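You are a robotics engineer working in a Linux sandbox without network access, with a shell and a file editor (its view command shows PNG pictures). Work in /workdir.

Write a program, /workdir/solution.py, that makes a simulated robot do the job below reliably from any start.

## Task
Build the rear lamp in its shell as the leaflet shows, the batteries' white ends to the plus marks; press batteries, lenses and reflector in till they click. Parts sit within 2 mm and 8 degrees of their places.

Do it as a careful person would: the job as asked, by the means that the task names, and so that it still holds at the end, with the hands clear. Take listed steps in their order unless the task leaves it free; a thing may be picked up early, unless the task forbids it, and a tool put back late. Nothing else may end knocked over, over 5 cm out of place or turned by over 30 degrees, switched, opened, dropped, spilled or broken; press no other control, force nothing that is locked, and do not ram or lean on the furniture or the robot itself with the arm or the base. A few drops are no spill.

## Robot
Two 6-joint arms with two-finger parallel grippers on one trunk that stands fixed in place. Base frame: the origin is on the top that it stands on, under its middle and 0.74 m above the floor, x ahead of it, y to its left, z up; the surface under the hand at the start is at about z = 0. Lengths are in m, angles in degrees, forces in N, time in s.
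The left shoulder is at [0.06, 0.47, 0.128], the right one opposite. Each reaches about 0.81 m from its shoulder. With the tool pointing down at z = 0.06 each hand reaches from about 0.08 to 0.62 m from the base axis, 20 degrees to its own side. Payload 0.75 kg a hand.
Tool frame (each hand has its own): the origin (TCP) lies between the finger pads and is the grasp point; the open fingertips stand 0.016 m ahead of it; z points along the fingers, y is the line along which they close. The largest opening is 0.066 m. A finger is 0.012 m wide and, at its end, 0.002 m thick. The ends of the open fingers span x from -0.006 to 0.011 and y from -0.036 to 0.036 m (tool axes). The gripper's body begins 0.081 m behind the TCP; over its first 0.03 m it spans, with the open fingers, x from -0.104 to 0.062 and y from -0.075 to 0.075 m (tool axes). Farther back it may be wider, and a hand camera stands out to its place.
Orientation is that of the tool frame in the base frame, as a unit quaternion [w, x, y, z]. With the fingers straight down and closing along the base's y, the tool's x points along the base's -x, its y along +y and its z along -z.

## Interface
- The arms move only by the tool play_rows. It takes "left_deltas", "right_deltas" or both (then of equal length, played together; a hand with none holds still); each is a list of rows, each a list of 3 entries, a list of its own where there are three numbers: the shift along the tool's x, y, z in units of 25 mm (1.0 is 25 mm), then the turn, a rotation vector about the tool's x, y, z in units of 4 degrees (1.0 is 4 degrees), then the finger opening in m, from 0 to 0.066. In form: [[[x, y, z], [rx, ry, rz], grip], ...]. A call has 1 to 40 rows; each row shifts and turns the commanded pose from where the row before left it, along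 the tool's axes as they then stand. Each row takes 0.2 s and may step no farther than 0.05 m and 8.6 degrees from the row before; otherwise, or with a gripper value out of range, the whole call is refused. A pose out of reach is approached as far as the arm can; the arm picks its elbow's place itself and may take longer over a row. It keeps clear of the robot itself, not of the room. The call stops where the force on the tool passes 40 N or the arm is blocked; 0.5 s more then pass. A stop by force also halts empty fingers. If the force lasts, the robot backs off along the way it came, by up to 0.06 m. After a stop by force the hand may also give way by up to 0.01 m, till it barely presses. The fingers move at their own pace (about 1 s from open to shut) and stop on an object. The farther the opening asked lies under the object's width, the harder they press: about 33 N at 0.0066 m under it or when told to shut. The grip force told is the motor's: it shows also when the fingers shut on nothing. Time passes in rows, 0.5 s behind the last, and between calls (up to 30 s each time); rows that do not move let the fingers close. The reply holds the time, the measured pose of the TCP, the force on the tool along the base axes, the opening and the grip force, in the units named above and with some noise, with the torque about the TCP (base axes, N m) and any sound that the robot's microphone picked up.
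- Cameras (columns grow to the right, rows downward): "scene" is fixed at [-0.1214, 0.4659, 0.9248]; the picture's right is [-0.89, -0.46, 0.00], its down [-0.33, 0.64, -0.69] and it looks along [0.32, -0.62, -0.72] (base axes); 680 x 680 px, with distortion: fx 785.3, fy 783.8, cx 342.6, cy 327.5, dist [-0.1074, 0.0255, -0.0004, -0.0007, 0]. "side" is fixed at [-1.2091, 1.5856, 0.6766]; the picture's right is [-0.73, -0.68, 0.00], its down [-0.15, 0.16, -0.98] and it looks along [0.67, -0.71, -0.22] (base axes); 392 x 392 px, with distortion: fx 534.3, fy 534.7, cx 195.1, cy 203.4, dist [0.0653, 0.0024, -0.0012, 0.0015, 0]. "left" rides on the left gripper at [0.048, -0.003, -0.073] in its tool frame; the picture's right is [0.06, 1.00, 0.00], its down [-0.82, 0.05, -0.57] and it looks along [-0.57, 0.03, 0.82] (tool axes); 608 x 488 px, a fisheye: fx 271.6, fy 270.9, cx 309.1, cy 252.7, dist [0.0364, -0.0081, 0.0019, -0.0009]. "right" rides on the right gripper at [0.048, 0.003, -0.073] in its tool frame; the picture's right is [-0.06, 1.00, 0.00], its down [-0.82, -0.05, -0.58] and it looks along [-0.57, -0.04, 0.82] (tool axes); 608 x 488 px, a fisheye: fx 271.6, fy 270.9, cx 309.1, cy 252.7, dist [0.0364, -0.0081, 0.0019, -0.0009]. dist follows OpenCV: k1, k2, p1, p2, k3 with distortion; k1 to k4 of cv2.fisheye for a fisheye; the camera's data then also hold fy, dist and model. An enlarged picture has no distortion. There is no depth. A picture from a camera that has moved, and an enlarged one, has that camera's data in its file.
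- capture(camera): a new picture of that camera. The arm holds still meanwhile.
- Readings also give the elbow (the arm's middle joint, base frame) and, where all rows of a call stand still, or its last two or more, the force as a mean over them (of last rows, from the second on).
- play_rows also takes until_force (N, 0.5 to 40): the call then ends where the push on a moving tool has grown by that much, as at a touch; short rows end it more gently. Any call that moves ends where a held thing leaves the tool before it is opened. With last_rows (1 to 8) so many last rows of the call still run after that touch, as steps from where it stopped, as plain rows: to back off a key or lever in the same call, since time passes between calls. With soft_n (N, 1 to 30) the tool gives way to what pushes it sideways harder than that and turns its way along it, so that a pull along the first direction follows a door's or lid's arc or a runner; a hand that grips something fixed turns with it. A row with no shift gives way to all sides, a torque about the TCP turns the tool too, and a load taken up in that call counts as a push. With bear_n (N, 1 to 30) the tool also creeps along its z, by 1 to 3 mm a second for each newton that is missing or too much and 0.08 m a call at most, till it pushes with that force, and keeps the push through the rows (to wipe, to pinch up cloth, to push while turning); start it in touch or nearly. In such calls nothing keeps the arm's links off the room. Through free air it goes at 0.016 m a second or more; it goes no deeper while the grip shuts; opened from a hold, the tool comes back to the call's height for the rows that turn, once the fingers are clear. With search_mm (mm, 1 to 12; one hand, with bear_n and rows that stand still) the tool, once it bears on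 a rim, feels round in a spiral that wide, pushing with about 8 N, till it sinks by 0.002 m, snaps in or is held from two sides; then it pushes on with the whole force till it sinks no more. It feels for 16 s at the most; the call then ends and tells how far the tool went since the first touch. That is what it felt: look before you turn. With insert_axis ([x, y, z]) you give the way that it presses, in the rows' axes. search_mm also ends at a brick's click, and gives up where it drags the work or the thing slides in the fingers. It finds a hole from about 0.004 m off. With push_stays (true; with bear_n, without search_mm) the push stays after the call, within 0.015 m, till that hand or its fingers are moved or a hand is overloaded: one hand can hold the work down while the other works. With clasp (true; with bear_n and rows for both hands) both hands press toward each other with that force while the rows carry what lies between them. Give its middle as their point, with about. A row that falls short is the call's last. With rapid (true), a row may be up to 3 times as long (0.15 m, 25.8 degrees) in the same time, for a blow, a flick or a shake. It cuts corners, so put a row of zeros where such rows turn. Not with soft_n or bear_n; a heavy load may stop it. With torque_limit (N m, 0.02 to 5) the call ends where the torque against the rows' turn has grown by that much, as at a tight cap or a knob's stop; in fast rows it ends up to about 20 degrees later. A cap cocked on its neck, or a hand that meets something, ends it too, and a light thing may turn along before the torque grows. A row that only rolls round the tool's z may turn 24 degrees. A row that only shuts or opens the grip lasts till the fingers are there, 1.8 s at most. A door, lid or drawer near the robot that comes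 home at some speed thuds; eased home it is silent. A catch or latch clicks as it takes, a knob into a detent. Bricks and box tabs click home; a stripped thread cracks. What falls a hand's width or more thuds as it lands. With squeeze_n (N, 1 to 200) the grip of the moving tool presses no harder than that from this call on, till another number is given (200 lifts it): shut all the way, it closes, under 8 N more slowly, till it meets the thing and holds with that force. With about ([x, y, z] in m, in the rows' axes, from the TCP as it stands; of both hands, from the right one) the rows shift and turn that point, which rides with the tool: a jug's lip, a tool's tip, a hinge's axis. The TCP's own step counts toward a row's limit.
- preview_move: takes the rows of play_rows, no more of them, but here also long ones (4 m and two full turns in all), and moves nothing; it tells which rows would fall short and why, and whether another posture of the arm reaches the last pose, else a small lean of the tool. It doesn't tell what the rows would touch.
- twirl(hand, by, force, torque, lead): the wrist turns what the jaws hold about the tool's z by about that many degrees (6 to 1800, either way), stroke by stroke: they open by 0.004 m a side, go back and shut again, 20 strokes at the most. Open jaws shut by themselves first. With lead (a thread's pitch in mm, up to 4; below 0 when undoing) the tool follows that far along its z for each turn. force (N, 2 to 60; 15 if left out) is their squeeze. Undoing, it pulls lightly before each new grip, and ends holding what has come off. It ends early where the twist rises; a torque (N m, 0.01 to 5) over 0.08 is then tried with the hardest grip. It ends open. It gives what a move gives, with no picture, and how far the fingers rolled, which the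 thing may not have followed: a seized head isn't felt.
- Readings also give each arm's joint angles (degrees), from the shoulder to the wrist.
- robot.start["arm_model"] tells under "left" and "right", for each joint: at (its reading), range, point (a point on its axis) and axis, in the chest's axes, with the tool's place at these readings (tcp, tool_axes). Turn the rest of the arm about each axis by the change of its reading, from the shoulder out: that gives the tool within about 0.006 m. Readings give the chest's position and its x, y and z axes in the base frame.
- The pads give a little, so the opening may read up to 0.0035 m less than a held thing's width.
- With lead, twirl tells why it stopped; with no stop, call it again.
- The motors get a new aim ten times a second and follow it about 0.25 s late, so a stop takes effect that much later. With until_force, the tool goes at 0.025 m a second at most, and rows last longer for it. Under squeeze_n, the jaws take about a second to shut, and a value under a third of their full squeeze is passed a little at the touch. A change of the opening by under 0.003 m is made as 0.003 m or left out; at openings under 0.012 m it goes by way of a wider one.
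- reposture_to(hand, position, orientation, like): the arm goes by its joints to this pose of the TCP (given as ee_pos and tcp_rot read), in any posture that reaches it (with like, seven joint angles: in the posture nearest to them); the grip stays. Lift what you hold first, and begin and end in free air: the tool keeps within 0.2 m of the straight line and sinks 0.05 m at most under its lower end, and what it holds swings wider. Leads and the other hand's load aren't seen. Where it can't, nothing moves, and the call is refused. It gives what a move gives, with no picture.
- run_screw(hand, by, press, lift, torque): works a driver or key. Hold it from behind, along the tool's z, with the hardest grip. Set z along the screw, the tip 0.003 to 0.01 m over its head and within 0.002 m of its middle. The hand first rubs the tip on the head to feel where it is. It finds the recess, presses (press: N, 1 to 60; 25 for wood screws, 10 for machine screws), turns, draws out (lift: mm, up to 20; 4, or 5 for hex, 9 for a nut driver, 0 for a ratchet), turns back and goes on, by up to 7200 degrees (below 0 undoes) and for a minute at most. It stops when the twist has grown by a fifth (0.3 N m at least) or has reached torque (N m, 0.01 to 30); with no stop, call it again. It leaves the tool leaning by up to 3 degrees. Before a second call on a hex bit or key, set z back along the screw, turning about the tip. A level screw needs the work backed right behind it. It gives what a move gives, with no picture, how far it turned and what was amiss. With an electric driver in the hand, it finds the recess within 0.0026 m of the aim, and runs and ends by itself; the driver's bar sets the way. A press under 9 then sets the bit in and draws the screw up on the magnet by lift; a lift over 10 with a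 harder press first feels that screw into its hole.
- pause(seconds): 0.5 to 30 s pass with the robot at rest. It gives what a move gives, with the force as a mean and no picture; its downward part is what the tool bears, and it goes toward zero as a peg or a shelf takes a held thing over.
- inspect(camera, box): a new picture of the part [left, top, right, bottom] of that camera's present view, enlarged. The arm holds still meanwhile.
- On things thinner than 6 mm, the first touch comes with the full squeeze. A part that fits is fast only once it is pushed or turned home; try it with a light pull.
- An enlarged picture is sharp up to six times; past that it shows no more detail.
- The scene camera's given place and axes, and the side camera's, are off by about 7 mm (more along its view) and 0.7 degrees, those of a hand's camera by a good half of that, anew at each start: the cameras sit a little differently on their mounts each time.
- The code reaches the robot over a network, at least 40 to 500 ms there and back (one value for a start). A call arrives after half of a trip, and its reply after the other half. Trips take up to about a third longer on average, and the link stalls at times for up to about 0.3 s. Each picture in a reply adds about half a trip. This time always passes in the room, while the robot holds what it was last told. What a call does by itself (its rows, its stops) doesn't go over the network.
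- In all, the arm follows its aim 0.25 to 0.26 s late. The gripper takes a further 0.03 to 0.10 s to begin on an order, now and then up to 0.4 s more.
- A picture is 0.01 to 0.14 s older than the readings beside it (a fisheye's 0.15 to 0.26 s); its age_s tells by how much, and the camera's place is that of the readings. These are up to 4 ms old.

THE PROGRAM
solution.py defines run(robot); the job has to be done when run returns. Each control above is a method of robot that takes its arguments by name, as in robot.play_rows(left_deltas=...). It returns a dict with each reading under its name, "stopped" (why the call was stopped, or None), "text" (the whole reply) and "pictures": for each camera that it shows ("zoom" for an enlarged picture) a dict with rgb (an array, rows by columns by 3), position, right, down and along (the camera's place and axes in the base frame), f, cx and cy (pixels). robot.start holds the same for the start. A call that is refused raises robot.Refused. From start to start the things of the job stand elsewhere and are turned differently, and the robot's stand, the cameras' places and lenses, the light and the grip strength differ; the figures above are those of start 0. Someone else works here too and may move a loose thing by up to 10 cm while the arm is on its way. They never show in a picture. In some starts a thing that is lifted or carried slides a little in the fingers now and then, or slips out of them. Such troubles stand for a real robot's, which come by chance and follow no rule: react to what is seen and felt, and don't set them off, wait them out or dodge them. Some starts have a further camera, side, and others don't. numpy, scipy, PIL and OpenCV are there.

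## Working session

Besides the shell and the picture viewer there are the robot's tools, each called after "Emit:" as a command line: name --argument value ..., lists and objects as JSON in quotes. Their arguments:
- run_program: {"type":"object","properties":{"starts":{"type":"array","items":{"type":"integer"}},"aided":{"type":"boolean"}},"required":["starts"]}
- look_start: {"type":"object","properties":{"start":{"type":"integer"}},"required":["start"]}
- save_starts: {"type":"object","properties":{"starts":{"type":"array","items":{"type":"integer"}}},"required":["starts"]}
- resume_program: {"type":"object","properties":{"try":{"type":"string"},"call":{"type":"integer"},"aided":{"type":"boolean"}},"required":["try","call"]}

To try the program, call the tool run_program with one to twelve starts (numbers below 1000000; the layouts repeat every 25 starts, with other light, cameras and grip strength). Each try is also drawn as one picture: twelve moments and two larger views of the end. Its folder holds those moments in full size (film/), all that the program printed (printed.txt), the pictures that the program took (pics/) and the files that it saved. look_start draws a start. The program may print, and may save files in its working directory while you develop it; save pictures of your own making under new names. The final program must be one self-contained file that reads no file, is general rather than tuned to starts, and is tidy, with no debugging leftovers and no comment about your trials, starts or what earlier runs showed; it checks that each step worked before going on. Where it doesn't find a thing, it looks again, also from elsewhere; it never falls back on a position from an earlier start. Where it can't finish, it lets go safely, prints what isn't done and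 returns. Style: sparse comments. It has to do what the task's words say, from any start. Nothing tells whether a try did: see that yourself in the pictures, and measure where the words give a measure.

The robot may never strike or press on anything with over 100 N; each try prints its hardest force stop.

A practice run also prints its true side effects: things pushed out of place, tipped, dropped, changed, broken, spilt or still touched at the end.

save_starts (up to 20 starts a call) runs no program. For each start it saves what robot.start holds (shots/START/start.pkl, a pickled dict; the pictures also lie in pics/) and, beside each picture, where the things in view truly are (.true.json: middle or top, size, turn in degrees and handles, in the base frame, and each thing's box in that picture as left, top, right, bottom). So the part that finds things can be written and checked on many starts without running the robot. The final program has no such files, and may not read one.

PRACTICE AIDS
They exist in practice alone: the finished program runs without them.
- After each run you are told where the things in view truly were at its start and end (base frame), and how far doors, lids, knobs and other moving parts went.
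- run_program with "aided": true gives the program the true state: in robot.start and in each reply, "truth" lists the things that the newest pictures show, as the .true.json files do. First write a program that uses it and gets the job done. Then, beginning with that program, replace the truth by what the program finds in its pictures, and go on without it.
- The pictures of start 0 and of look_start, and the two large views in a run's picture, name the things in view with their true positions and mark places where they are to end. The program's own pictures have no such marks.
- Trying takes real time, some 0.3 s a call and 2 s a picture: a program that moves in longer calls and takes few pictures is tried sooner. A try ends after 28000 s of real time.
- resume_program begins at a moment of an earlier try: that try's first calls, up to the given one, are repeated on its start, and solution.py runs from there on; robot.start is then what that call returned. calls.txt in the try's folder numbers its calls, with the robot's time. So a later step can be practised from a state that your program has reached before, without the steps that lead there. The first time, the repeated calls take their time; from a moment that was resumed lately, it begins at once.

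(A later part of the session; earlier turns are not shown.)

Emit:
run_program --starts '[115,118,119,120,121,122,123,124,116,117]' --aided false

```text
start 115: the program ran to its end; ended at 1273 s after 604 calls; force stops 0; side effects: none; picture: runs/045_start115/film.png
truly, at the start (base frame, m): circuit board middle [0.25, -0.26, 0.01], turned 108.0 degrees; mirror cup middle [0.273, -0.01, 0.009], turned -109.0 degrees; mirror cup middle [0.237, -0.007, 0.009], turned -169.0 degrees; lamp button middle [0.148, -0.284, 0.006], turned -151.0 degrees; battery middle [0.218, -0.355, 0.014], turned -90.0 degrees; side lens middle [0.421, -0.2, 0.007], turned -13.0 degrees; battery middle [0.263, -0.364, 0.014], turned -97.0 degrees; side lens middle [0.267, -0.114, 0.007], turned -178.0 degrees; lamp lens middle [0.455, -0.049, 0.015], turned 97.0 degrees; reflector middle [0.355, -0.356, 0.015], turned -156.0 degrees; new jockey wheel middle [0.238, 0.355, 0.015], turned -90.0 degrees; cage plate middle [0.44, 0.222, 0.014], turned -90.0 degrees; new jockey wheel middle [0.238, 0.27, 0.015], turned -90.0 degrees; leaflet middle [0.629, 0.25, 0.133], turned -90.0 degrees; thumb nut middle [0.277, 0.188, 0.013], turned -90.0 degrees; lamp shell middle [0.33, -0.21, 0.012], turned -90.0 degrees
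truly, at the end (base frame, m): circuit board middle [0.344, -0.21, 0.018], turned -90.0 degrees; mirror cup middle [0.344, -0.188, 0.019], turned -110.0 degrees; mirror cup middle [0.344, -0.232, 0.019], turned 174.0 degrees; lamp button middle [0.345, -0.21, 0.027], turned 89.0 degrees; battery middle [0.317, -0.235, 0.016], turned -90.0 degrees; side lens middle [0.331, -0.149, 0.018], turned 90.0 degrees; battery middle [0.317, -0.186, 0.016], turned -90.0 degrees; side lens middle [0.331, -0.272, 0.018], turned -90.0 degrees; lamp lens middle [0.344, -0.21, 0.018], turned 90.0 degrees; reflector middle [0.317, -0.21, 0.018], turned -90.0 degrees; lamp shell middle [0.331, -0.21, 0.012], turned -90.0 degrees; new jockey wheel middle [0.238, 0.355, 0.015], turned -90.0 degrees; cage plate middle [0.44, 0.222, 0.014], turned -90.0 degrees; new jockey wheel middle [0.238, 0.27, 0.015], turned -90.0 degrees; leaflet middle [0.629, 0.25, 0.133], turned -90.0 degrees; leaflet middle [0.615, -0.292, 0.133], turned -88.0 degrees
The rear lamp is built.

start 118: the program ran to its end; ended at 1118 s after 621 calls; force stops 0; side effects: none; picture: runs/045_start118/film.png
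truly, at the start (base frame, m): circuit board middle [0.139, -0.1, 0.006], turned 89.0 degrees; mirror cup middle [0.258, -0.171, 0.009], turned -149.0 degrees; mirror cup middle [0.317, -0.051, 0.009], turned 143.0 degrees; lamp button middle [0.402, -0.449, 0.006], turned 168.0 degrees; battery middle [0.235, -0.373, 0.009], turned -91.0 degrees; side lens middle [0.102, -0.296, 0.003], turned 164.0 degrees; battery middle [0.337, -0.347, 0.009], turned -104.0 degrees; side lens middle [0.259, -0.292, 0.007], turned 77.0 degrees; lamp lens middle [0.436, -0.044, 0.015], turned 77.0 degrees; reflector middle [0.458, -0.338, 0.015], turned -81.0 degrees; new jockey wheel middle [0.238, 0.355, 0.015], turned -90.0 degrees; cage plate middle [0.44, 0.222, 0.014], turned -90.0 degrees; new jockey wheel middle [0.238, 0.27, 0.015], turned -90.0 degrees; leaflet middle [0.629, 0.25, 0.133], turned -90.0 degrees; leaflet middle [0.599, -0.299, 0.133], turned -91.0 degrees; folded orange t-shirt middle [0.122, -0.713, 0.052], turned -180.0 degrees
truly, at the end (base frame, m): circuit board middle [0.345, -0.209, 0.018], turned -90.0 degrees; mirror cup middle [0.345, -0.187, 0.019], turned -23.0 degrees; lamp button middle [0.345, -0.209, 0.027], turned -89.0 degrees; side lens middle [0.331, -0.148, 0.018], turned 90.0 degrees; battery middle [0.317, -0.234, 0.016], turned -90.0 degrees; side lens middle [0.331, -0.271, 0.018], turned -90.0 degrees; lamp lens middle [0.344, -0.209, 0.018], turned -90.0 degrees; reflector middle [0.317, -0.209, 0.018], turned -90.0 degrees; lamp shell middle [0.331, -0.209, 0.012], turned -90.0 degrees; new jockey wheel middle [0.238, 0.355, 0.015], turned -90.0 degrees; leaflet middle [0.599, -0.299, 0.133], turned -91.0 degrees; cage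 plate middle [0.44, 0.222, 0.014], turned -90.0 degrees; new jockey wheel middle [0.238, 0.27, 0.015], turned -90.0 degrees; leaflet middle [0.629, 0.25, 0.133], turned -90.0 degrees; thumb nut middle [0.277, 0.188, 0.013], turned -90.0 degrees; sixteen-tooth cog middle [0.168, 0.71, 0.021], turned -90.0 degrees
The rear lamp is built.

start 119: the program ran to its end; ended at 1044 s after 856 calls; force stops 0; side effects: none; picture: runs/045_start119/film.png
truly, at the start (base frame, m): circuit board middle [0.277, -0.034, 0.015], turned -30.0 degrees; mirror cup middle [0.122, -0.072, 0.005], turned 94.0 degrees; mirror cup middle [0.297, -0.321, 0.009], turned -87.0 degrees; lamp button middle [0.409, -0.377, 0.01], turned -91.0 degrees; battery middle [0.218, -0.335, 0.014], turned -90.0 degrees; side lens middle [0.082, -0.232, 0.003], turned -77.0 degrees; battery middle [0.317, -0.37, 0.009], turned -105.0 degrees; side lens middle [0.406, -0.116, 0.007], turned 135.0 degrees; lamp lens middle [0.112, -0.164, 0.011], turned -167.0 degrees; reflector middle [0.114, -0.32, 0.011], turned 133.0 degrees; leaflet middle [0.595, -0.307, 0.133], turned -94.0 degrees; new jockey wheel middle [0.238, 0.355, 0.015], turned -90.0 degrees; lamp shell middle [0.33, -0.21, 0.012], turned -90.0 degrees; cage plate middle [0.44, 0.222, 0.014], turned -90.0 degrees; new jockey wheel middle [0.238, 0.27, 0.015], turned -90.0 degrees; leaflet middle [0.629, 0.25, 0.133], turned -90.0 degrees
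truly, at the end (base frame, m): circuit board middle [0.344, -0.21, 0.018], turned -90.0 degrees; mirror cup middle [0.344, -0.232, 0.019], turned 154.0 degrees; lamp button middle [0.344, -0.21, 0.027], turned -166.0 degrees; battery middle [0.316, -0.186, 0.016], turned -90.0 degrees; side lens middle [0.33, -0.149, 0.018], turned 90.0 degrees; battery middle [0.316, -0.235, 0.016], turned -90.0 degrees; side lens middle [0.33, -0.272, 0.018], turned -90.0 degrees; lamp lens middle [0.344, -0.21, 0.018], turned -90.0 degrees; reflector middle [0.316, -0.21, 0.018], turned -90.0 degrees; lamp shell middle [0.33, -0.21, 0.012], turned -90.0 degrees; new jockey wheel middle [0.238, 0.355, 0.015], turned -90.0 degrees; leaflet middle [0.595, -0.307, 0.133], turned -94.0 degrees; cage plate middle [0.44, 0.222, 0.014], turned -90.0 degrees; new jockey wheel middle [0.238, 0.27, 0.015], turned -90.0 degrees; leaflet middle [0.629, 0.25, 0.133], turned -90.0 degrees; thumb nut middle [0.277, 0.188, 0.013], turned -90.0 degrees
The rear lamp is built.

start 120: the program ran to its end; ended at 898 s after 542 calls; force stops 0; side effects: none; picture: runs/045_start120/film.png
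truly, at the start (base frame, m): circuit board middle [0.169, -0.211, 0.006], turned -83.0 degrees; mirror cup middle [0.252, -0.276, 0.009], turned 45.0 degrees; mirror cup middle [0.406, -0.25, 0.009], turned -71.0 degrees; lamp button middle [0.264, -0.074, 0.01], turned -161.0 degrees; battery middle [0.218, -0.355, 0.014], turned -90.0 degrees; side lens middle [0.407, -0.188, 0.007], turned -48.0 degrees; battery middle [0.332, -0.348, 0.009], turned -67.0 degrees; side lens middle [0.437, -0.405, 0.007], turned -78.0 degrees; lamp lens middle [0.421, -0.085, 0.015], turned -68.0 degrees; reflector middle [0.296, -0.427, 0.014], turned -22.0 degrees; new jockey wheel middle [0.238, 0.355, 0.015], turned -90.0 degrees; cage plate middle [0.44, 0.222, 0.014], turned -90.0 degrees; new jockey wheel middle [0.238, 0.27, 0.015], turned -90.0 degrees; leaflet middle [0.629, 0.25, 0.133], turned -90.0 degrees; thumb nut middle [0.277, 0.188, 0.013], turned -90.0 degrees; lamp shell middle [0.33, -0.21, 0.012], turned -90.0 degrees
truly, at the end (base frame, m): circuit board middle [0.344, -0.209, 0.018], turned -90.0 degrees; mirror cup middle [0.344, -0.231, 0.019], turned -62.0 degrees; mirror cup middle [0.344, -0.187, 0.019], turned 168.0 degrees; lamp button middle [0.344, -0.209, 0.027], turned -27.0 degrees; battery middle [0.317, -0.185, 0.016], turned -90.0 degrees; side lens middle [0.33, -0.271, 0.018], turned -90.0 degrees; battery middle [0.317, -0.234, 0.016], turned -90.0 degrees; side lens middle [0.33, -0.148, 0.018], turned 90.0 degrees; lamp lens middle [0.344, -0.21, 0.018], turned -90.0 degrees; reflector middle [0.317, -0.21, 0.018], turned -90.0 degrees; lamp shell middle [0.33, -0.21, 0.012], turned -90.0 degrees; new jockey wheel middle [0.238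, 0.355, 0.015], turned -90.0 degrees; cage plate middle [0.44, 0.222, 0.014], turned -90.0 degrees; new jockey wheel middle [0.238, 0.27, 0.015], turned -90.0 degrees; leaflet middle [0.629, 0.25, 0.133], turned -90.0 degrees; leaflet middle [0.613, -0.231, 0.133], turned -87.0 degrees
The rear lamp is built.

start 121: the program ran to its end; ended at 1011 s after 524 calls; force stops 0; side effects: none; picture: runs/045_start121/film.png
truly, at the start (base frame, m): circuit board middle [0.189, -0.139, 0.016], turned -113.0 degrees; mirror cup middle [0.224, -0.272, 0.009], turned -11.0 degrees; mirror cup middle [0.109, -0.123, 0.005], turned 161.0 degrees; lamp button middle [0.356, -0.254, 0.01], turned -9.0 degrees; battery middle [0.18, -0.285, 0.009], turned -111.0 degrees; side lens middle [0.363, -0.217, 0.007], turned -92.0 degrees; battery middle [0.263, -0.397, 0.009], turned -71.0 degrees; side lens middle [0.37, -0.151, 0.007], turned 130.0 degrees; lamp lens middle [0.359, -0.071, 0.015], turned 26.0 degrees; reflector middle [0.338, -0.454, 0.015], turned 55.0 degrees; scrap tray middle [0.245, 0.032, 0.011], turned -90.0 degrees; worn jockey wheel middle [0.42, 0.003, 0.003], turned -90.0 degrees; thumb nut middle [0.227, 0.138, 0.013], turned -90.0 degrees; worn jockey wheel middle [0.42, 0.065, 0.003], turned -90.0 degrees; thumb nut middle [0.172, 0.138, 0.013], turned -90.0 degrees; leaflet middle [0.544, -0.281, 0.133], turned -90.0 degrees
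truly, at the end (base frame, m): circuit board middle [0.294, -0.26, 0.018], turned -90.0 degrees; mirror cup middle [0.294, -0.238, 0.019], turned 51.0 degrees; mirror cup middle [0.294, -0.281, 0.019], turned 131.0 degrees; lamp button middle [0.294, -0.259, 0.027], turned -8.0 degrees; battery middle [0.267, -0.235, 0.016], turned -90.0 degrees; side lens middle [0.28, -0.198, 0.018], turned 90.0 degrees; battery middle [0.267, -0.284, 0.017], turned -90.0 degrees; side lens middle [0.28, -0.321, 0.018], turned -90.0 degrees; lamp lens middle [0.294, -0.26, 0.018], turned 90.0 degrees; reflector middle [0.267, -0.26, 0.018], turned 90.0 degrees; lamp shell middle [0.28, -0.26, 0.012], turned -90.0 degrees; new jockey wheel middle [0.188, 0.305, 0.015], turned -90.0 degrees; leaflet middle [0.544, -0.281, 0.133], turned -90.0 degrees; new jockey wheel middle [0.188, 0.22, 0.015], turned -90.0 degrees; cage plate middle [0.39, 0.172, 0.014], turned -90.0 degrees; thumb nut middle [0.227, 0.138, 0.013], turned -90.0 degrees
The rear lamp is built.

start 122: the program ran to its end; ended at 957 s after 598 calls; force stops 0; side effects: none; picture: runs/045_start122/film.png
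truly, at the start (base frame, m): circuit board middle [0.322, -0.08, 0.016], turned -55.0 degrees; mirror cup middle [0.224, -0.194, 0.009], turned 73.0 degrees; mirror cup middle [0.402, 0.042, 0.005], turned -32.0 degrees; lamp button middle [0.423, 0.01, 0.006], turned 92.0 degrees; battery middle [0.237, -0.291, 0.009], turned -82.0 degrees; side lens middle [0.406, -0.242, 0.007], turned 14.0 degrees; battery middle [0.38, -0.349, 0.009], turned -86.0 degrees; side lens middle [0.436, -0.184, 0.007], turned -115.0 degrees; lamp lens middle [0.413, -0.084, 0.015], turned 80.0 degrees; reflector middle [0.113, -0.29, 0.011], turned 142.0 degrees; scrap tray middle [0.295, 0.082, 0.011], turned -90.0 degrees; thumb nut middle [0.277, 0.188, 0.013], turned -90.0 degrees; thumb nut middle [0.222, 0.188, 0.013], turned -90.0 degrees; worn jockey wheel middle [0.47, 0.053, 0.003], turned -90.0 degrees; lamp shell middle [0.33, -0.21, 0.012], turned -90.0 degrees; worn jockey wheel middle [0.47, 0.115, 0.003], turned -90.0 degrees
truly, at the end (base frame, m): circuit board middle [0.344, -0.21, 0.018], turned -90.0 degrees; mirror cup middle [0.345, -0.188, 0.019], turned 59.0 degrees; mirror cup middle [0.344, -0.231, 0.019], turned -1.0 degrees; lamp button middle [0.344, -0.21, 0.027], turned 138.0 degrees; battery middle [0.317, -0.234, 0.016], turned -90.0 degrees; side lens middle [0.331, -0.271, 0.018], turned -90.0 degrees; battery middle [0.317, -0.185, 0.016], turned -90.0 degrees; side lens middle [0.33, -0.148, 0.018], turned 90.0 degrees; lamp lens middle [0.344, -0.21, 0.018], turned 90.0 degrees; reflector middle [0.317, -0.21, 0.018], turned -90.0 degrees; new jockey wheel middle [0.238, 0.355, 0.015], turned -90.0 degrees; lamp shell middle [0.33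, -0.21, 0.012], turned -90.0 degrees; new jockey wheel middle [0.238, 0.27, 0.015], turned -90.0 degrees; thumb nut middle [0.277, 0.188, 0.013], turned -90.0 degrees; thumb nut middle [0.222, 0.188, 0.013], turned -90.0 degrees; cage plate middle [0.44, 0.222, 0.014], turned -90.0 degrees
The rear lamp is built.

start 123: the program ran to its end; ended at 996 s after 530 calls; force stops 0; side effects: none; picture: runs/045_start123/film.png
truly, at the start (base frame, m): circuit board middle [0.184, -0.086, 0.01], turned -9.0 degrees; mirror cup middle [0.355, 0.006, 0.005], turned 34.0 degrees; mirror cup middle [0.093, -0.072, 0.005], turned -43.0 degrees; lamp button middle [0.305, -0.313, 0.01], turned 103.0 degrees; battery middle [0.245, -0.268, 0.009], turned -87.0 degrees; side lens middle [0.422, -0.119, 0.007], turned -80.0 degrees; battery middle [0.262, -0.355, 0.014], turned -90.0 degrees; side lens middle [0.43, -0.041, 0.007], turned 122.0 degrees; lamp lens middle [0.421, -0.255, 0.015], turned 85.0 degrees; reflector middle [0.339, -0.421, 0.015], turned 103.0 degrees; new jockey wheel middle [0.238, 0.355, 0.015], turned -90.0 degrees; lamp shell middle [0.33, -0.21, 0.012], turned -90.0 degrees; leaflet middle [0.604, -0.239, 0.133], turned -86.0 degrees; cage plate middle [0.44, 0.222, 0.014], turned -90.0 degrees; new jockey wheel middle [0.238, 0.27, 0.015], turned -90.0 degrees; leaflet middle [0.629, 0.25, 0.133], turned -90.0 degrees
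truly, at the end (base frame, m): circuit board middle [0.344, -0.21, 0.018], turned -90.0 degrees; mirror cup middle [0.344, -0.232, 0.019], turned 141.0 degrees; lamp button middle [0.344, -0.21, 0.027], turned -106.0 degrees; battery middle [0.317, -0.235, 0.017], turned -90.0 degrees; side lens middle [0.33, -0.272, 0.018], turned -90.0 degrees; battery middle [0.317, -0.186, 0.016], turned -90.0 degrees; side lens middle [0.33, -0.149, 0.018], turned 90.0 degrees; lamp lens middle [0.344, -0.21, 0.018], turned -90.0 degrees; reflector middle [0.317, -0.21, 0.018], turned -90.0 degrees; lamp shell middle [0.33, -0.21, 0.012], turned -90.0 degrees; new jockey wheel middle [0.238, 0.355, 0.015], turned -90.0 degrees; leaflet middle [0.604, -0.239, 0.133], turned -86.0 degrees; cage plate middle [0.44, 0.222, 0.014], turned -90.0 degrees; new jockey wheel middle [0.238, 0.27, 0.015], turned -90.0 degrees; leaflet middle [0.629, 0.25, 0.133], turned -90.0 degrees; thumb nut middle [0.277, 0.188, 0.013], turned -90.0 degrees
The rear lamp is built.

start 124: the program ran to its end; ended at 845 s after 521 calls; force stops 0; side effects: none; picture: runs/045_start124/film.png
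truly, at the start (base frame, m): circuit board middle [0.207, -0.04, 0.016], turned -79.0 degrees; mirror cup middle [0.316, -0.423, 0.005], turned -172.0 degrees; mirror cup middle [0.407, -0.322, 0.009], turned 80.0 degrees; lamp button middle [0.274, -0.171, 0.01], turned -75.0 degrees; battery middle [0.341, -0.349, 0.009], turned -117.0 degrees; side lens middle [0.143, -0.106, 0.003], turned 126.0 degrees; battery middle [0.292, -0.362, 0.009], turned -98.0 degrees; side lens middle [0.125, -0.217, 0.003], turned -126.0 degrees; lamp lens middle [0.233, -0.271, 0.015], turned 146.0 degrees; reflector middle [0.424, -0.219, 0.015], turned 127.0 degrees; new jockey wheel middle [0.238, 0.355, 0.015], turned -90.0 degrees; cage plate middle [0.44, 0.222, 0.014], turned -90.0 degrees; new jockey wheel middle [0.238, 0.27, 0.015], turned -90.0 degrees; leaflet middle [0.629, 0.25, 0.133], turned -90.0 degrees; thumb nut middle [0.277, 0.188, 0.013], turned -90.0 degrees; sixteen-tooth cog middle [0.168, 0.71, 0.021], turned -90.0 degrees
truly, at the end (base frame, m): circuit board middle [0.345, -0.209, 0.018], turned -90.0 degrees; lamp button middle [0.344, -0.21, 0.027], turned 90.0 degrees; battery middle [0.317, -0.234, 0.016], turned -90.0 degrees; side lens middle [0.331, -0.148, 0.018], turned 90.0 degrees; battery middle [0.317, -0.185, 0.017], turned -90.0 degrees; side lens middle [0.331, -0.271, 0.018], turned -90.0 degrees; lamp lens middle [0.344, -0.209, 0.018], turned -90.0 degrees; reflector middle [0.317, -0.209, 0.018], turned 90.0 degrees; lamp shell middle [0.331, -0.209, 0.012], turned -90.0 degrees; new jockey wheel middle [0.238, 0.355, 0.015], turned -90.0 degrees; cage plate middle [0.44, 0.222, 0.014], turned -90.0 degrees; new jockey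 wheel middle [0.238, 0.27, 0.015], turned -90.0 degrees; leaflet middle [0.629, 0.25, 0.133], turned -90.0 degrees; leaflet middle [0.61, -0.288, 0.133], turned -85.0 degrees; thumb nut middle [0.277, 0.188, 0.013], turned -90.0 degrees; sixteen-tooth cog middle [0.168, 0.71, 0.021], turned -90.0 degrees
The rear lamp is built.

start 116: the program ran to its end; ended at 1833 s after 929 calls; force stops 0; side effects: none; picture: runs/045_start116/film.png
truly, at the start (base frame, m): circuit board middle [0.069, -0.196, 0.006], turned -139.0 degrees; mirror cup middle [0.431, -0.029, 0.009], turned 103.0 degrees; mirror cup middle [0.258, -0.224, 0.009], turned 92.0 degrees; lamp button middle [0.322, -0.109, 0.01], turned -97.0 degrees; battery middle [0.297, -0.352, 0.009], turned -102.0 degrees; side lens middle [0.387, -0.097, 0.007], turned -44.0 degrees; battery middle [0.262, -0.355, 0.014], turned -90.0 degrees; side lens middle [0.358, -0.334, 0.007], turned 47.0 degrees; lamp lens middle [0.133, -0.047, 0.011], turned 3.0 degrees; reflector middle [0.388, -0.423, 0.014], turned -125.0 degrees; new jockey wheel middle [0.238, 0.355, 0.015], turned -90.0 degrees; cage plate middle [0.44, 0.222, 0.014], turned -90.0 degrees; new jockey wheel middle [0.238, 0.27, 0.015], turned -90.0 degrees; leaflet middle [0.629, 0.25, 0.133], turned -90.0 degrees; thumb nut middle [0.277, 0.188, 0.013], turned -90.0 degrees; lamp shell middle [0.33, -0.21, 0.012], turned -90.0 degrees
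truly, at the end (base frame, m): circuit board middle [0.344, -0.21, 0.018], turned -90.0 degrees; mirror cup middle [0.345, -0.187, 0.019], turned 149.0 degrees; lamp button middle [0.344, -0.209, 0.027], turned 128.0 degrees; battery middle [0.317, -0.234, 0.016], turned -90.0 degrees; side lens middle [0.331, -0.148, 0.018], turned 90.0 degrees; battery middle [0.317, -0.185, 0.016], turned -90.0 degrees; side lens middle [0.331, -0.271, 0.018], turned -90.0 degrees; lamp lens middle [0.344, -0.209, 0.018], turned 90.0 degrees; reflector middle [0.317, -0.209, 0.018], turned -90.0 degrees; lamp shell middle [0.331, -0.209, 0.012], turned -90.0 degrees; new jockey wheel middle [0.238, 0.355, 0.015], turned -90.0 degrees; cage plate middle [0.44, 0.222, 0.014], turned -90.0 degrees; new jockey wheel middle [0.238, 0.27, 0.015], turned -90.0 degrees; leaflet middle [0.629, 0.25, 0.133], turned -90.0 degrees; thumb nut middle [0.277, 0.188, 0.013], turned -90.0 degrees; leaflet middle [0.629, -0.237, 0.133], turned -91.0 degrees
Trying again: the reflector does not go in.
Trying again: the reflector does not go in.
The rear lamp is built.

start 117: the program ran to its end; ended at 1124 s after 592 calls; force stops 0; side effects: none; picture: runs/045_start117/film.png
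truly, at the start (base frame, m): circuit board middle [0.181, -0.144, 0.006], turned -90.0 degrees; mirror cup middle [0.339, -0.079, 0.009], turned 162.0 degrees; mirror cup middle [0.506, -0.063, 0.005], turned -89.0 degrees; lamp button middle [0.289, -0.442, 0.006], turned -38.0 degrees; battery middle [0.236, -0.237, 0.009], turned -105.0 degrees; side lens middle [0.185, -0.352, 0.006], turned 180.0 degrees; battery middle [0.364, -0.359, 0.009], turned -91.0 degrees; side lens middle [0.416, -0.18, 0.007], turned 138.0 degrees; lamp lens middle [0.407, -0.325, 0.015], turned 100.0 degrees; reflector middle [0.097, -0.205, 0.011], turned 126.0 degrees; lamp shell middle [0.33, -0.21, 0.012], turned -90.0 degrees; new jockey wheel middle [0.238, 0.355, 0.015], turned -90.0 degrees; cage plate middle [0.44, 0.222, 0.014], turned -90.0 degrees; new jockey wheel middle [0.238, 0.27, 0.015], turned -90.0 degrees; leaflet middle [0.629, 0.25, 0.133], turned -90.0 degrees; thumb nut middle [0.277, 0.188, 0.013], turned -90.0 degrees
truly, at the end (base frame, m): circuit board middle [0.344, -0.209, 0.018], turned -90.0 degrees; mirror cup middle [0.344, -0.231, 0.019], turned 16.0 degrees; lamp button middle [0.345, -0.209, 0.027], turned -95.0 degrees; battery middle [0.317, -0.185, 0.016], turned -90.0 degrees; side lens middle [0.331, -0.148, 0.018], turned 90.0 degrees; side lens middle [0.33, -0.271, 0.018], turned -90.0 degrees; lamp lens middle [0.344, -0.21, 0.018], turned 90.0 degrees; reflector middle [0.317, -0.21, 0.018], turned 90.0 degrees; lamp shell middle [0.33, -0.21, 0.012], turned -90.0 degrees; new jockey wheel middle [0.238, 0.355, 0.015], turned -90.0 degrees; cage plate middle [0.44, 0.222, 0.014], turned -90.0 degrees; new jockey wheel middle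 [0.238, 0.27, 0.015], turned -90.0 degrees; leaflet middle [0.629, 0.25, 0.133], turned -90.0 degrees; leaflet middle [0.632, -0.204, 0.133], turned -91.0 degrees; thumb nut middle [0.277, 0.188, 0.013], turned -90.0 degrees; sixteen-tooth cog middle [0.168, 0.71, 0.021], turned -90.0 degrees
The rear lamp is built.
```

View /workdir/runs/045_start116/film.png

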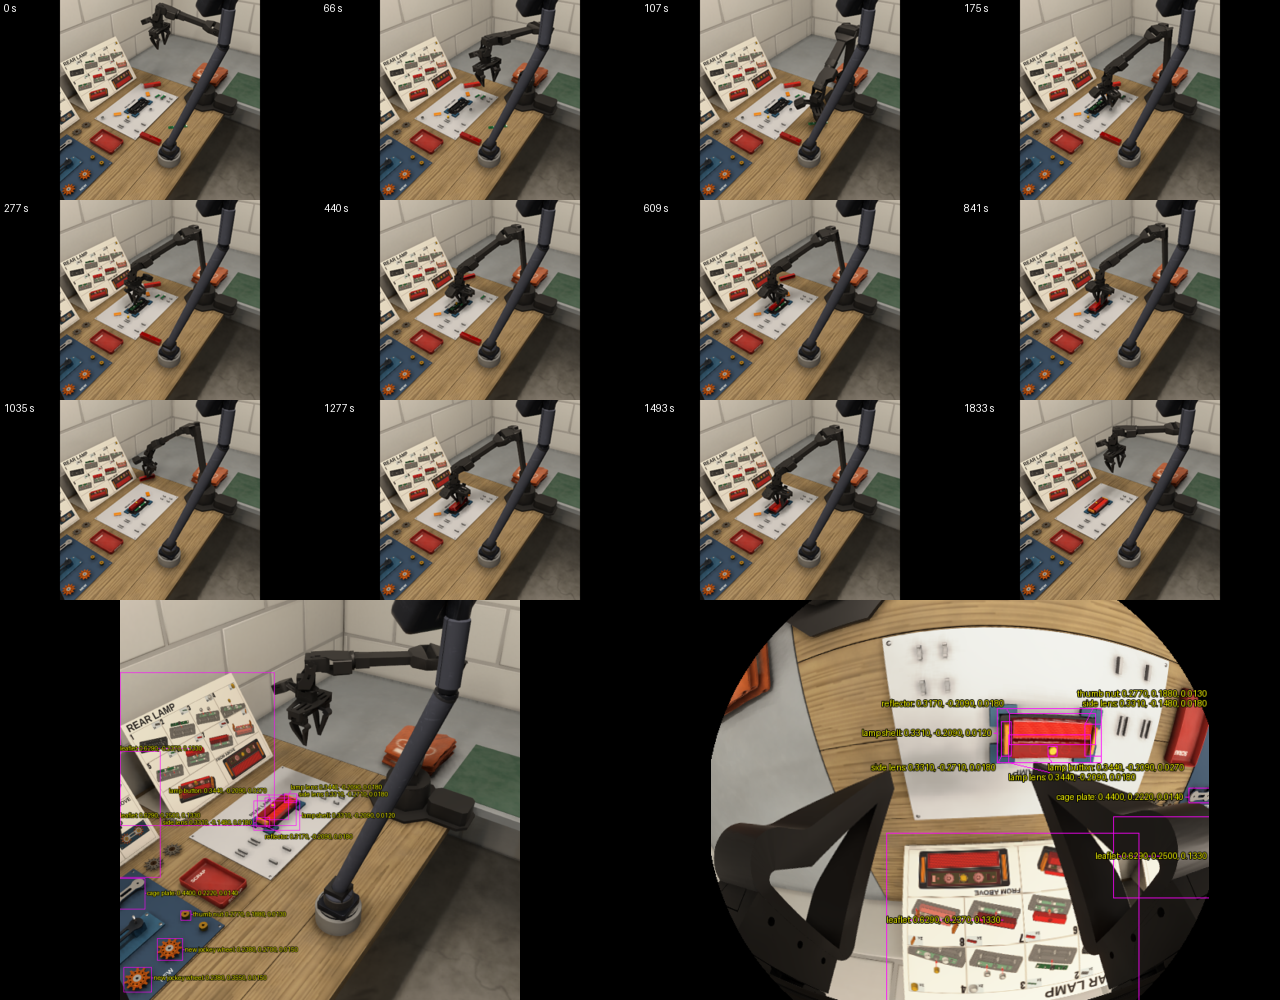

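```bash
cd /workdir; for s in 115 116 117 118 119 120 121 122 123 124; do echo "== $s: $(ls runs/045_start$s/pics/*.png | wc -l) pics; $(grep -c -i snap runs/045_start$s/calls.txt) snaps; $(grep -i -o 'thud\|pop\|left the tool\|slid[a-z]*' runs/045_start$s/calls.txt | sort | uniq -c | tr '\n' ' ')"; done; head -5 runs/045_start116/calls.txt | cut -c1-300; ls runs/045_start116; ls runs/045_start116/pics | head
```

```text
== 115: 164 pics; 0 snaps; 
== 116: 216 pics; 0 snaps; 
== 117: 159 pics; 0 snaps; 
== 118: 169 pics; 0 snaps; 
== 119: 159 pics; 0 snaps; 
== 120: 147 pics; 0 snaps; 
== 121: 138 pics; 0 snaps; 
== 122: 149 pics; 0 snaps; 
== 123: 148 pics; 0 snaps; 
== 124: 141 pics; 0 snaps; 
1 3.2 s play_rows
2 3.6 s inspect
3 6.8 s play_rows
4 7.2 s inspect
5 9.9 s play_rows
calls.txt
film
film.png
pics
printed.txt
solution.py
000_left.json
000_left.png
000_right.json
000_right.png
000_scene.json
000_scene.png
000_side.json
000_side.png
002_zoom.json
002_zoom.png
```

```bash
cd /workdir; cat > inner.py <<'E'
import sys,glob,cv2,numpy as np
out=[]
for d in sys.argv[1:]:
    best=None
    for f in sorted(glob.glob(d+'/pics/*_zoom.png')):
        im=cv2.imread(f); s=cv2.resize(im,(300,300),interpolation=cv2.INTER_AREA); h=cv2.cvtColor(s,cv2.COLOR_BGR2HSV).astype(int)
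        H,S,V=h[...,0],h[...,1],h[...,2]
        red=(((H<6)|(H>172))&(S>140)&(V>60)).mean(); green=((H>50)&(H<90)&(S>90)&(V>40)).mean(); blue=((H>95)&(H<115)&(S>80)&(V>50)).mean(); yel=((H>20)&(H<35)&(S>140)&(V>120)).mean()
        if red>0.05 and blue>0.005 and best: break
        if green>0.015 and blue>0.02 and yel>0.0005 and red<0.02: best=f
    print(d,best); out.append(best)
ims=[]
for f in out:
    im=cv2.resize(cv2.imread(f),(480,480),interpolation=cv2.INTER_AREA); cv2.putText(im,f.split('/')[1][4:]+' '+f.split('/')[-1][:3],(5,20),0,0.6,(255,0,255),2); ims.append(im)
while len(ims)%4: ims.append(np.zeros_like(ims[0]))
cv2.imwrite('v/inner.png',np.vstack([np.hstack(ims[i:i+4]) for i in range(0,len(ims),4)]))
E
python3 inner.py runs/045_start1*
```

```text
runs/045_start115 runs/045_start115/pics/312_zoom.png
runs/045_start116 runs/045_start116/pics/314_zoom.png
runs/045_start117 runs/045_start117/pics/360_zoom.png
runs/045_start118 runs/045_start118/pics/219_zoom.png
runs/045_start119 runs/045_start119/pics/317_zoom.png
runs/045_start120 runs/045_start120/pics/300_zoom.png
runs/045_start121 runs/045_start121/pics/306_zoom.png
runs/045_start122 runs/045_start122/pics/331_zoom.png
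runs/045_start123 runs/045_start123/pics/275_zoom.png
runs/045_start124 runs/045_start124/pics/304_zoom.png
```

View /workdir/v/inner.png

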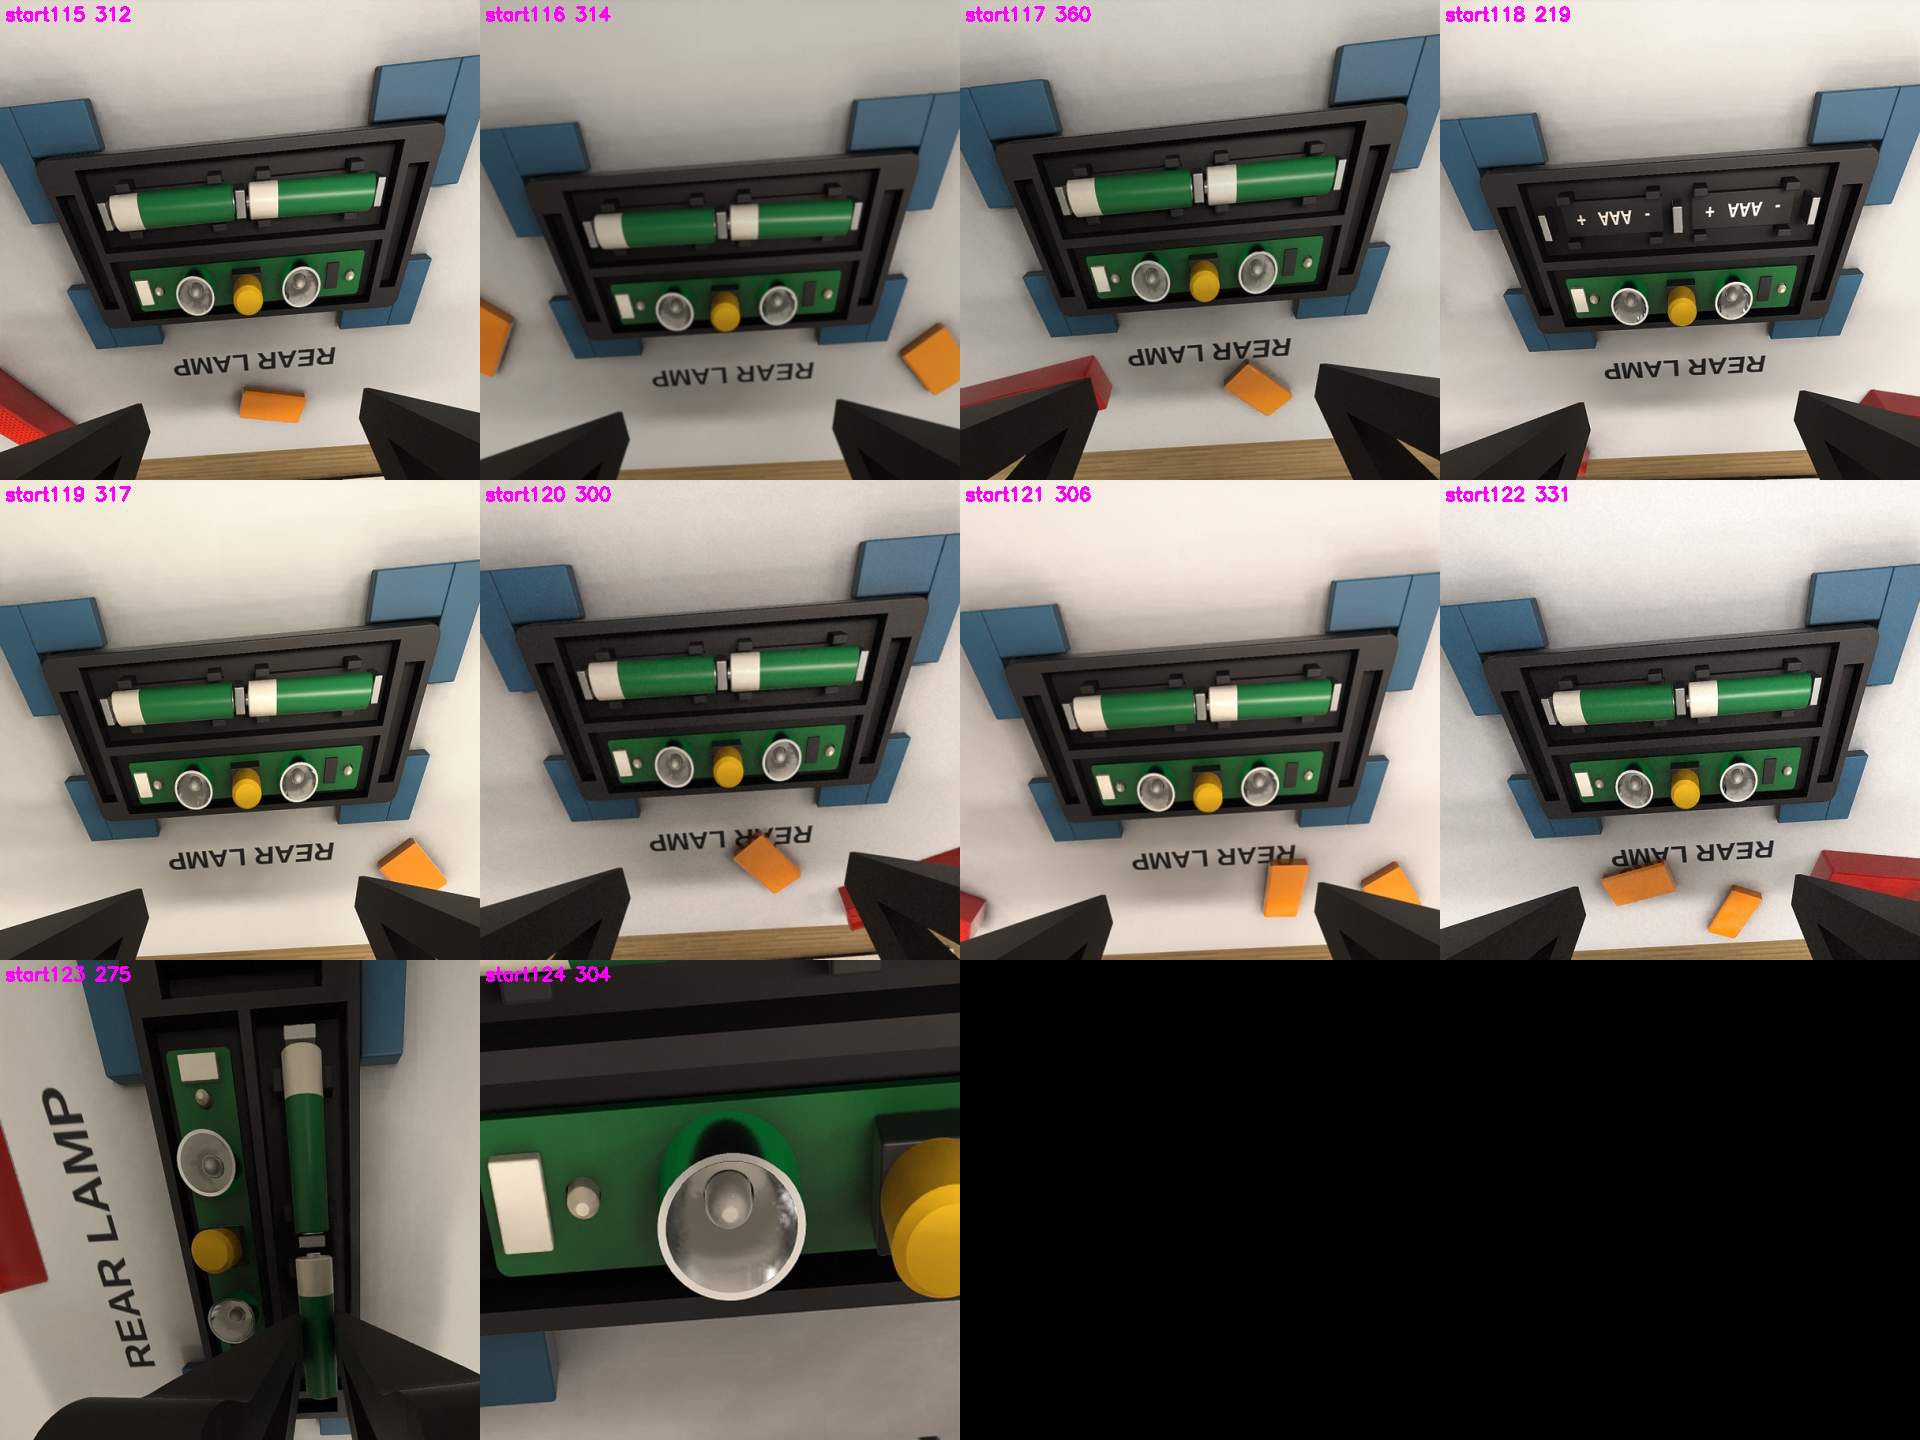

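```bash
cd /workdir; ls runs/045_start118/pics | grep png | awk -F_ '$1>290 && $1<380' | tr '\n' ' '; echo; ls runs/045_start123/pics | grep png | awk -F_ '$1>280 && $1<330' | tr '\n' ' '; echo; ls runs/045_start124/pics | grep png | awk -F_ '$1>290 && $1<330' | tr '\n' ' '; echo; ls runs/045_start116/pics | grep png | awk -F_ '$1>370 && $1<560' | tr '\n' ' '; cat mont.py
```

```text
301_zoom.png 303_zoom.png 304_zoom.png 306_zoom.png 307_zoom.png 309_zoom.png 310_zoom.png 312_zoom.png 314_zoom.png 317_zoom.png 321_zoom.png 327_zoom.png 331_zoom.png 332_zoom.png 336_zoom.png 337_zoom.png 354_zoom.png 356_zoom.png 357_zoom.png 359_zoom.png 360_zoom.png 362_zoom.png 363_zoom.png 365_zoom.png 368_zoom.png 375_zoom.png 377_zoom.png 378_zoom.png 
287_zoom.png 294_zoom.png 296_zoom.png 297_zoom.png 299_zoom.png 300_zoom.png 303_zoom.png 304_zoom.png 306_zoom.png 309_zoom.png 316_zoom.png 319_zoom.png 320_zoom.png 325_zoom.png 326_zoom.png 
301_zoom.png 303_zoom.png 304_zoom.png 306_zoom.png 307_zoom.png 309_zoom.png 310_zoom.png 312_zoom.png 315_zoom.png 327_zoom.png 329_zoom.png 
371_zoom.png 373_zoom.png 375_zoom.png 377_zoom.png 379_zoom.png 381_zoom.png 383_zoom.png 386_zoom.png 388_zoom.png 390_zoom.png 393_zoom.png 401_zoom.png 404_zoom.png 405_zoom.png 410_zoom.png 411_zoom.png 434_zoom.png 435_zoom.png 438_zoom.png 439_zoom.png 459_zoom.png 460_zoom.png 464_zoom.png 465_zoom.png 486_zoom.png 487_zoom.png 489_zoom.png 490_zoom.png 509_zoom.png 510_zoom.png 516_zoom.png 517_zoom.png 537_zoom.png 538_zoom.png 541_zoom.png 542_zoom.png import cv2,numpy as np,sys,glob
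def mont(files,cols=3,size=600,out='v/a.png',gamma=1.0):
    ims=[]
    for f in files:
        im=cv2.imread(f) if isinstance(f,str) else f
        s=size/max(im.shape[:2]); im=cv2.resize(im,None,fx=s,fy=s,interpolation=cv2.INTER_AREA if s<1 else cv2.INTER_CUBIC)
        if gamma!=1: im=(255*(im/255.)**gamma).astype(np.uint8)
        c=np.zeros((size,size,3),np.uint8); c[:im.shape[0],:im.shape[1]]=im[:size,:size]
        if isinstance(f,str): cv2.putText(c,f.split('/')[-1][:-4],(3,14),0,0.5,(255,0,255),1)
        ims.append(c)
    while len(ims)%cols: ims.append(np.zeros_like(ims[0]))
    cv2.imwrite(out,np.vstack([np.hstack(ims[i:i+cols]) for i in range(0,len(ims),cols)]))
if __name__=='__main__':
    mont(sys.argv[4:],int(sys.argv[2]),int(sys.argv[3]),sys.argv[1])
```

```bash
cd /workdir; R=runs/045_start; python3 mont.py v/a.png 4 450 ${R}118/pics/309_zoom.png ${R}123/pics/303_zoom.png ${R}124/pics/309_zoom.png ${R}116/pics/401_zoom.png ${R}116/pics/{404,405,410,411,434,435,438,439}_zoom.png
```

```text
(no output)
```

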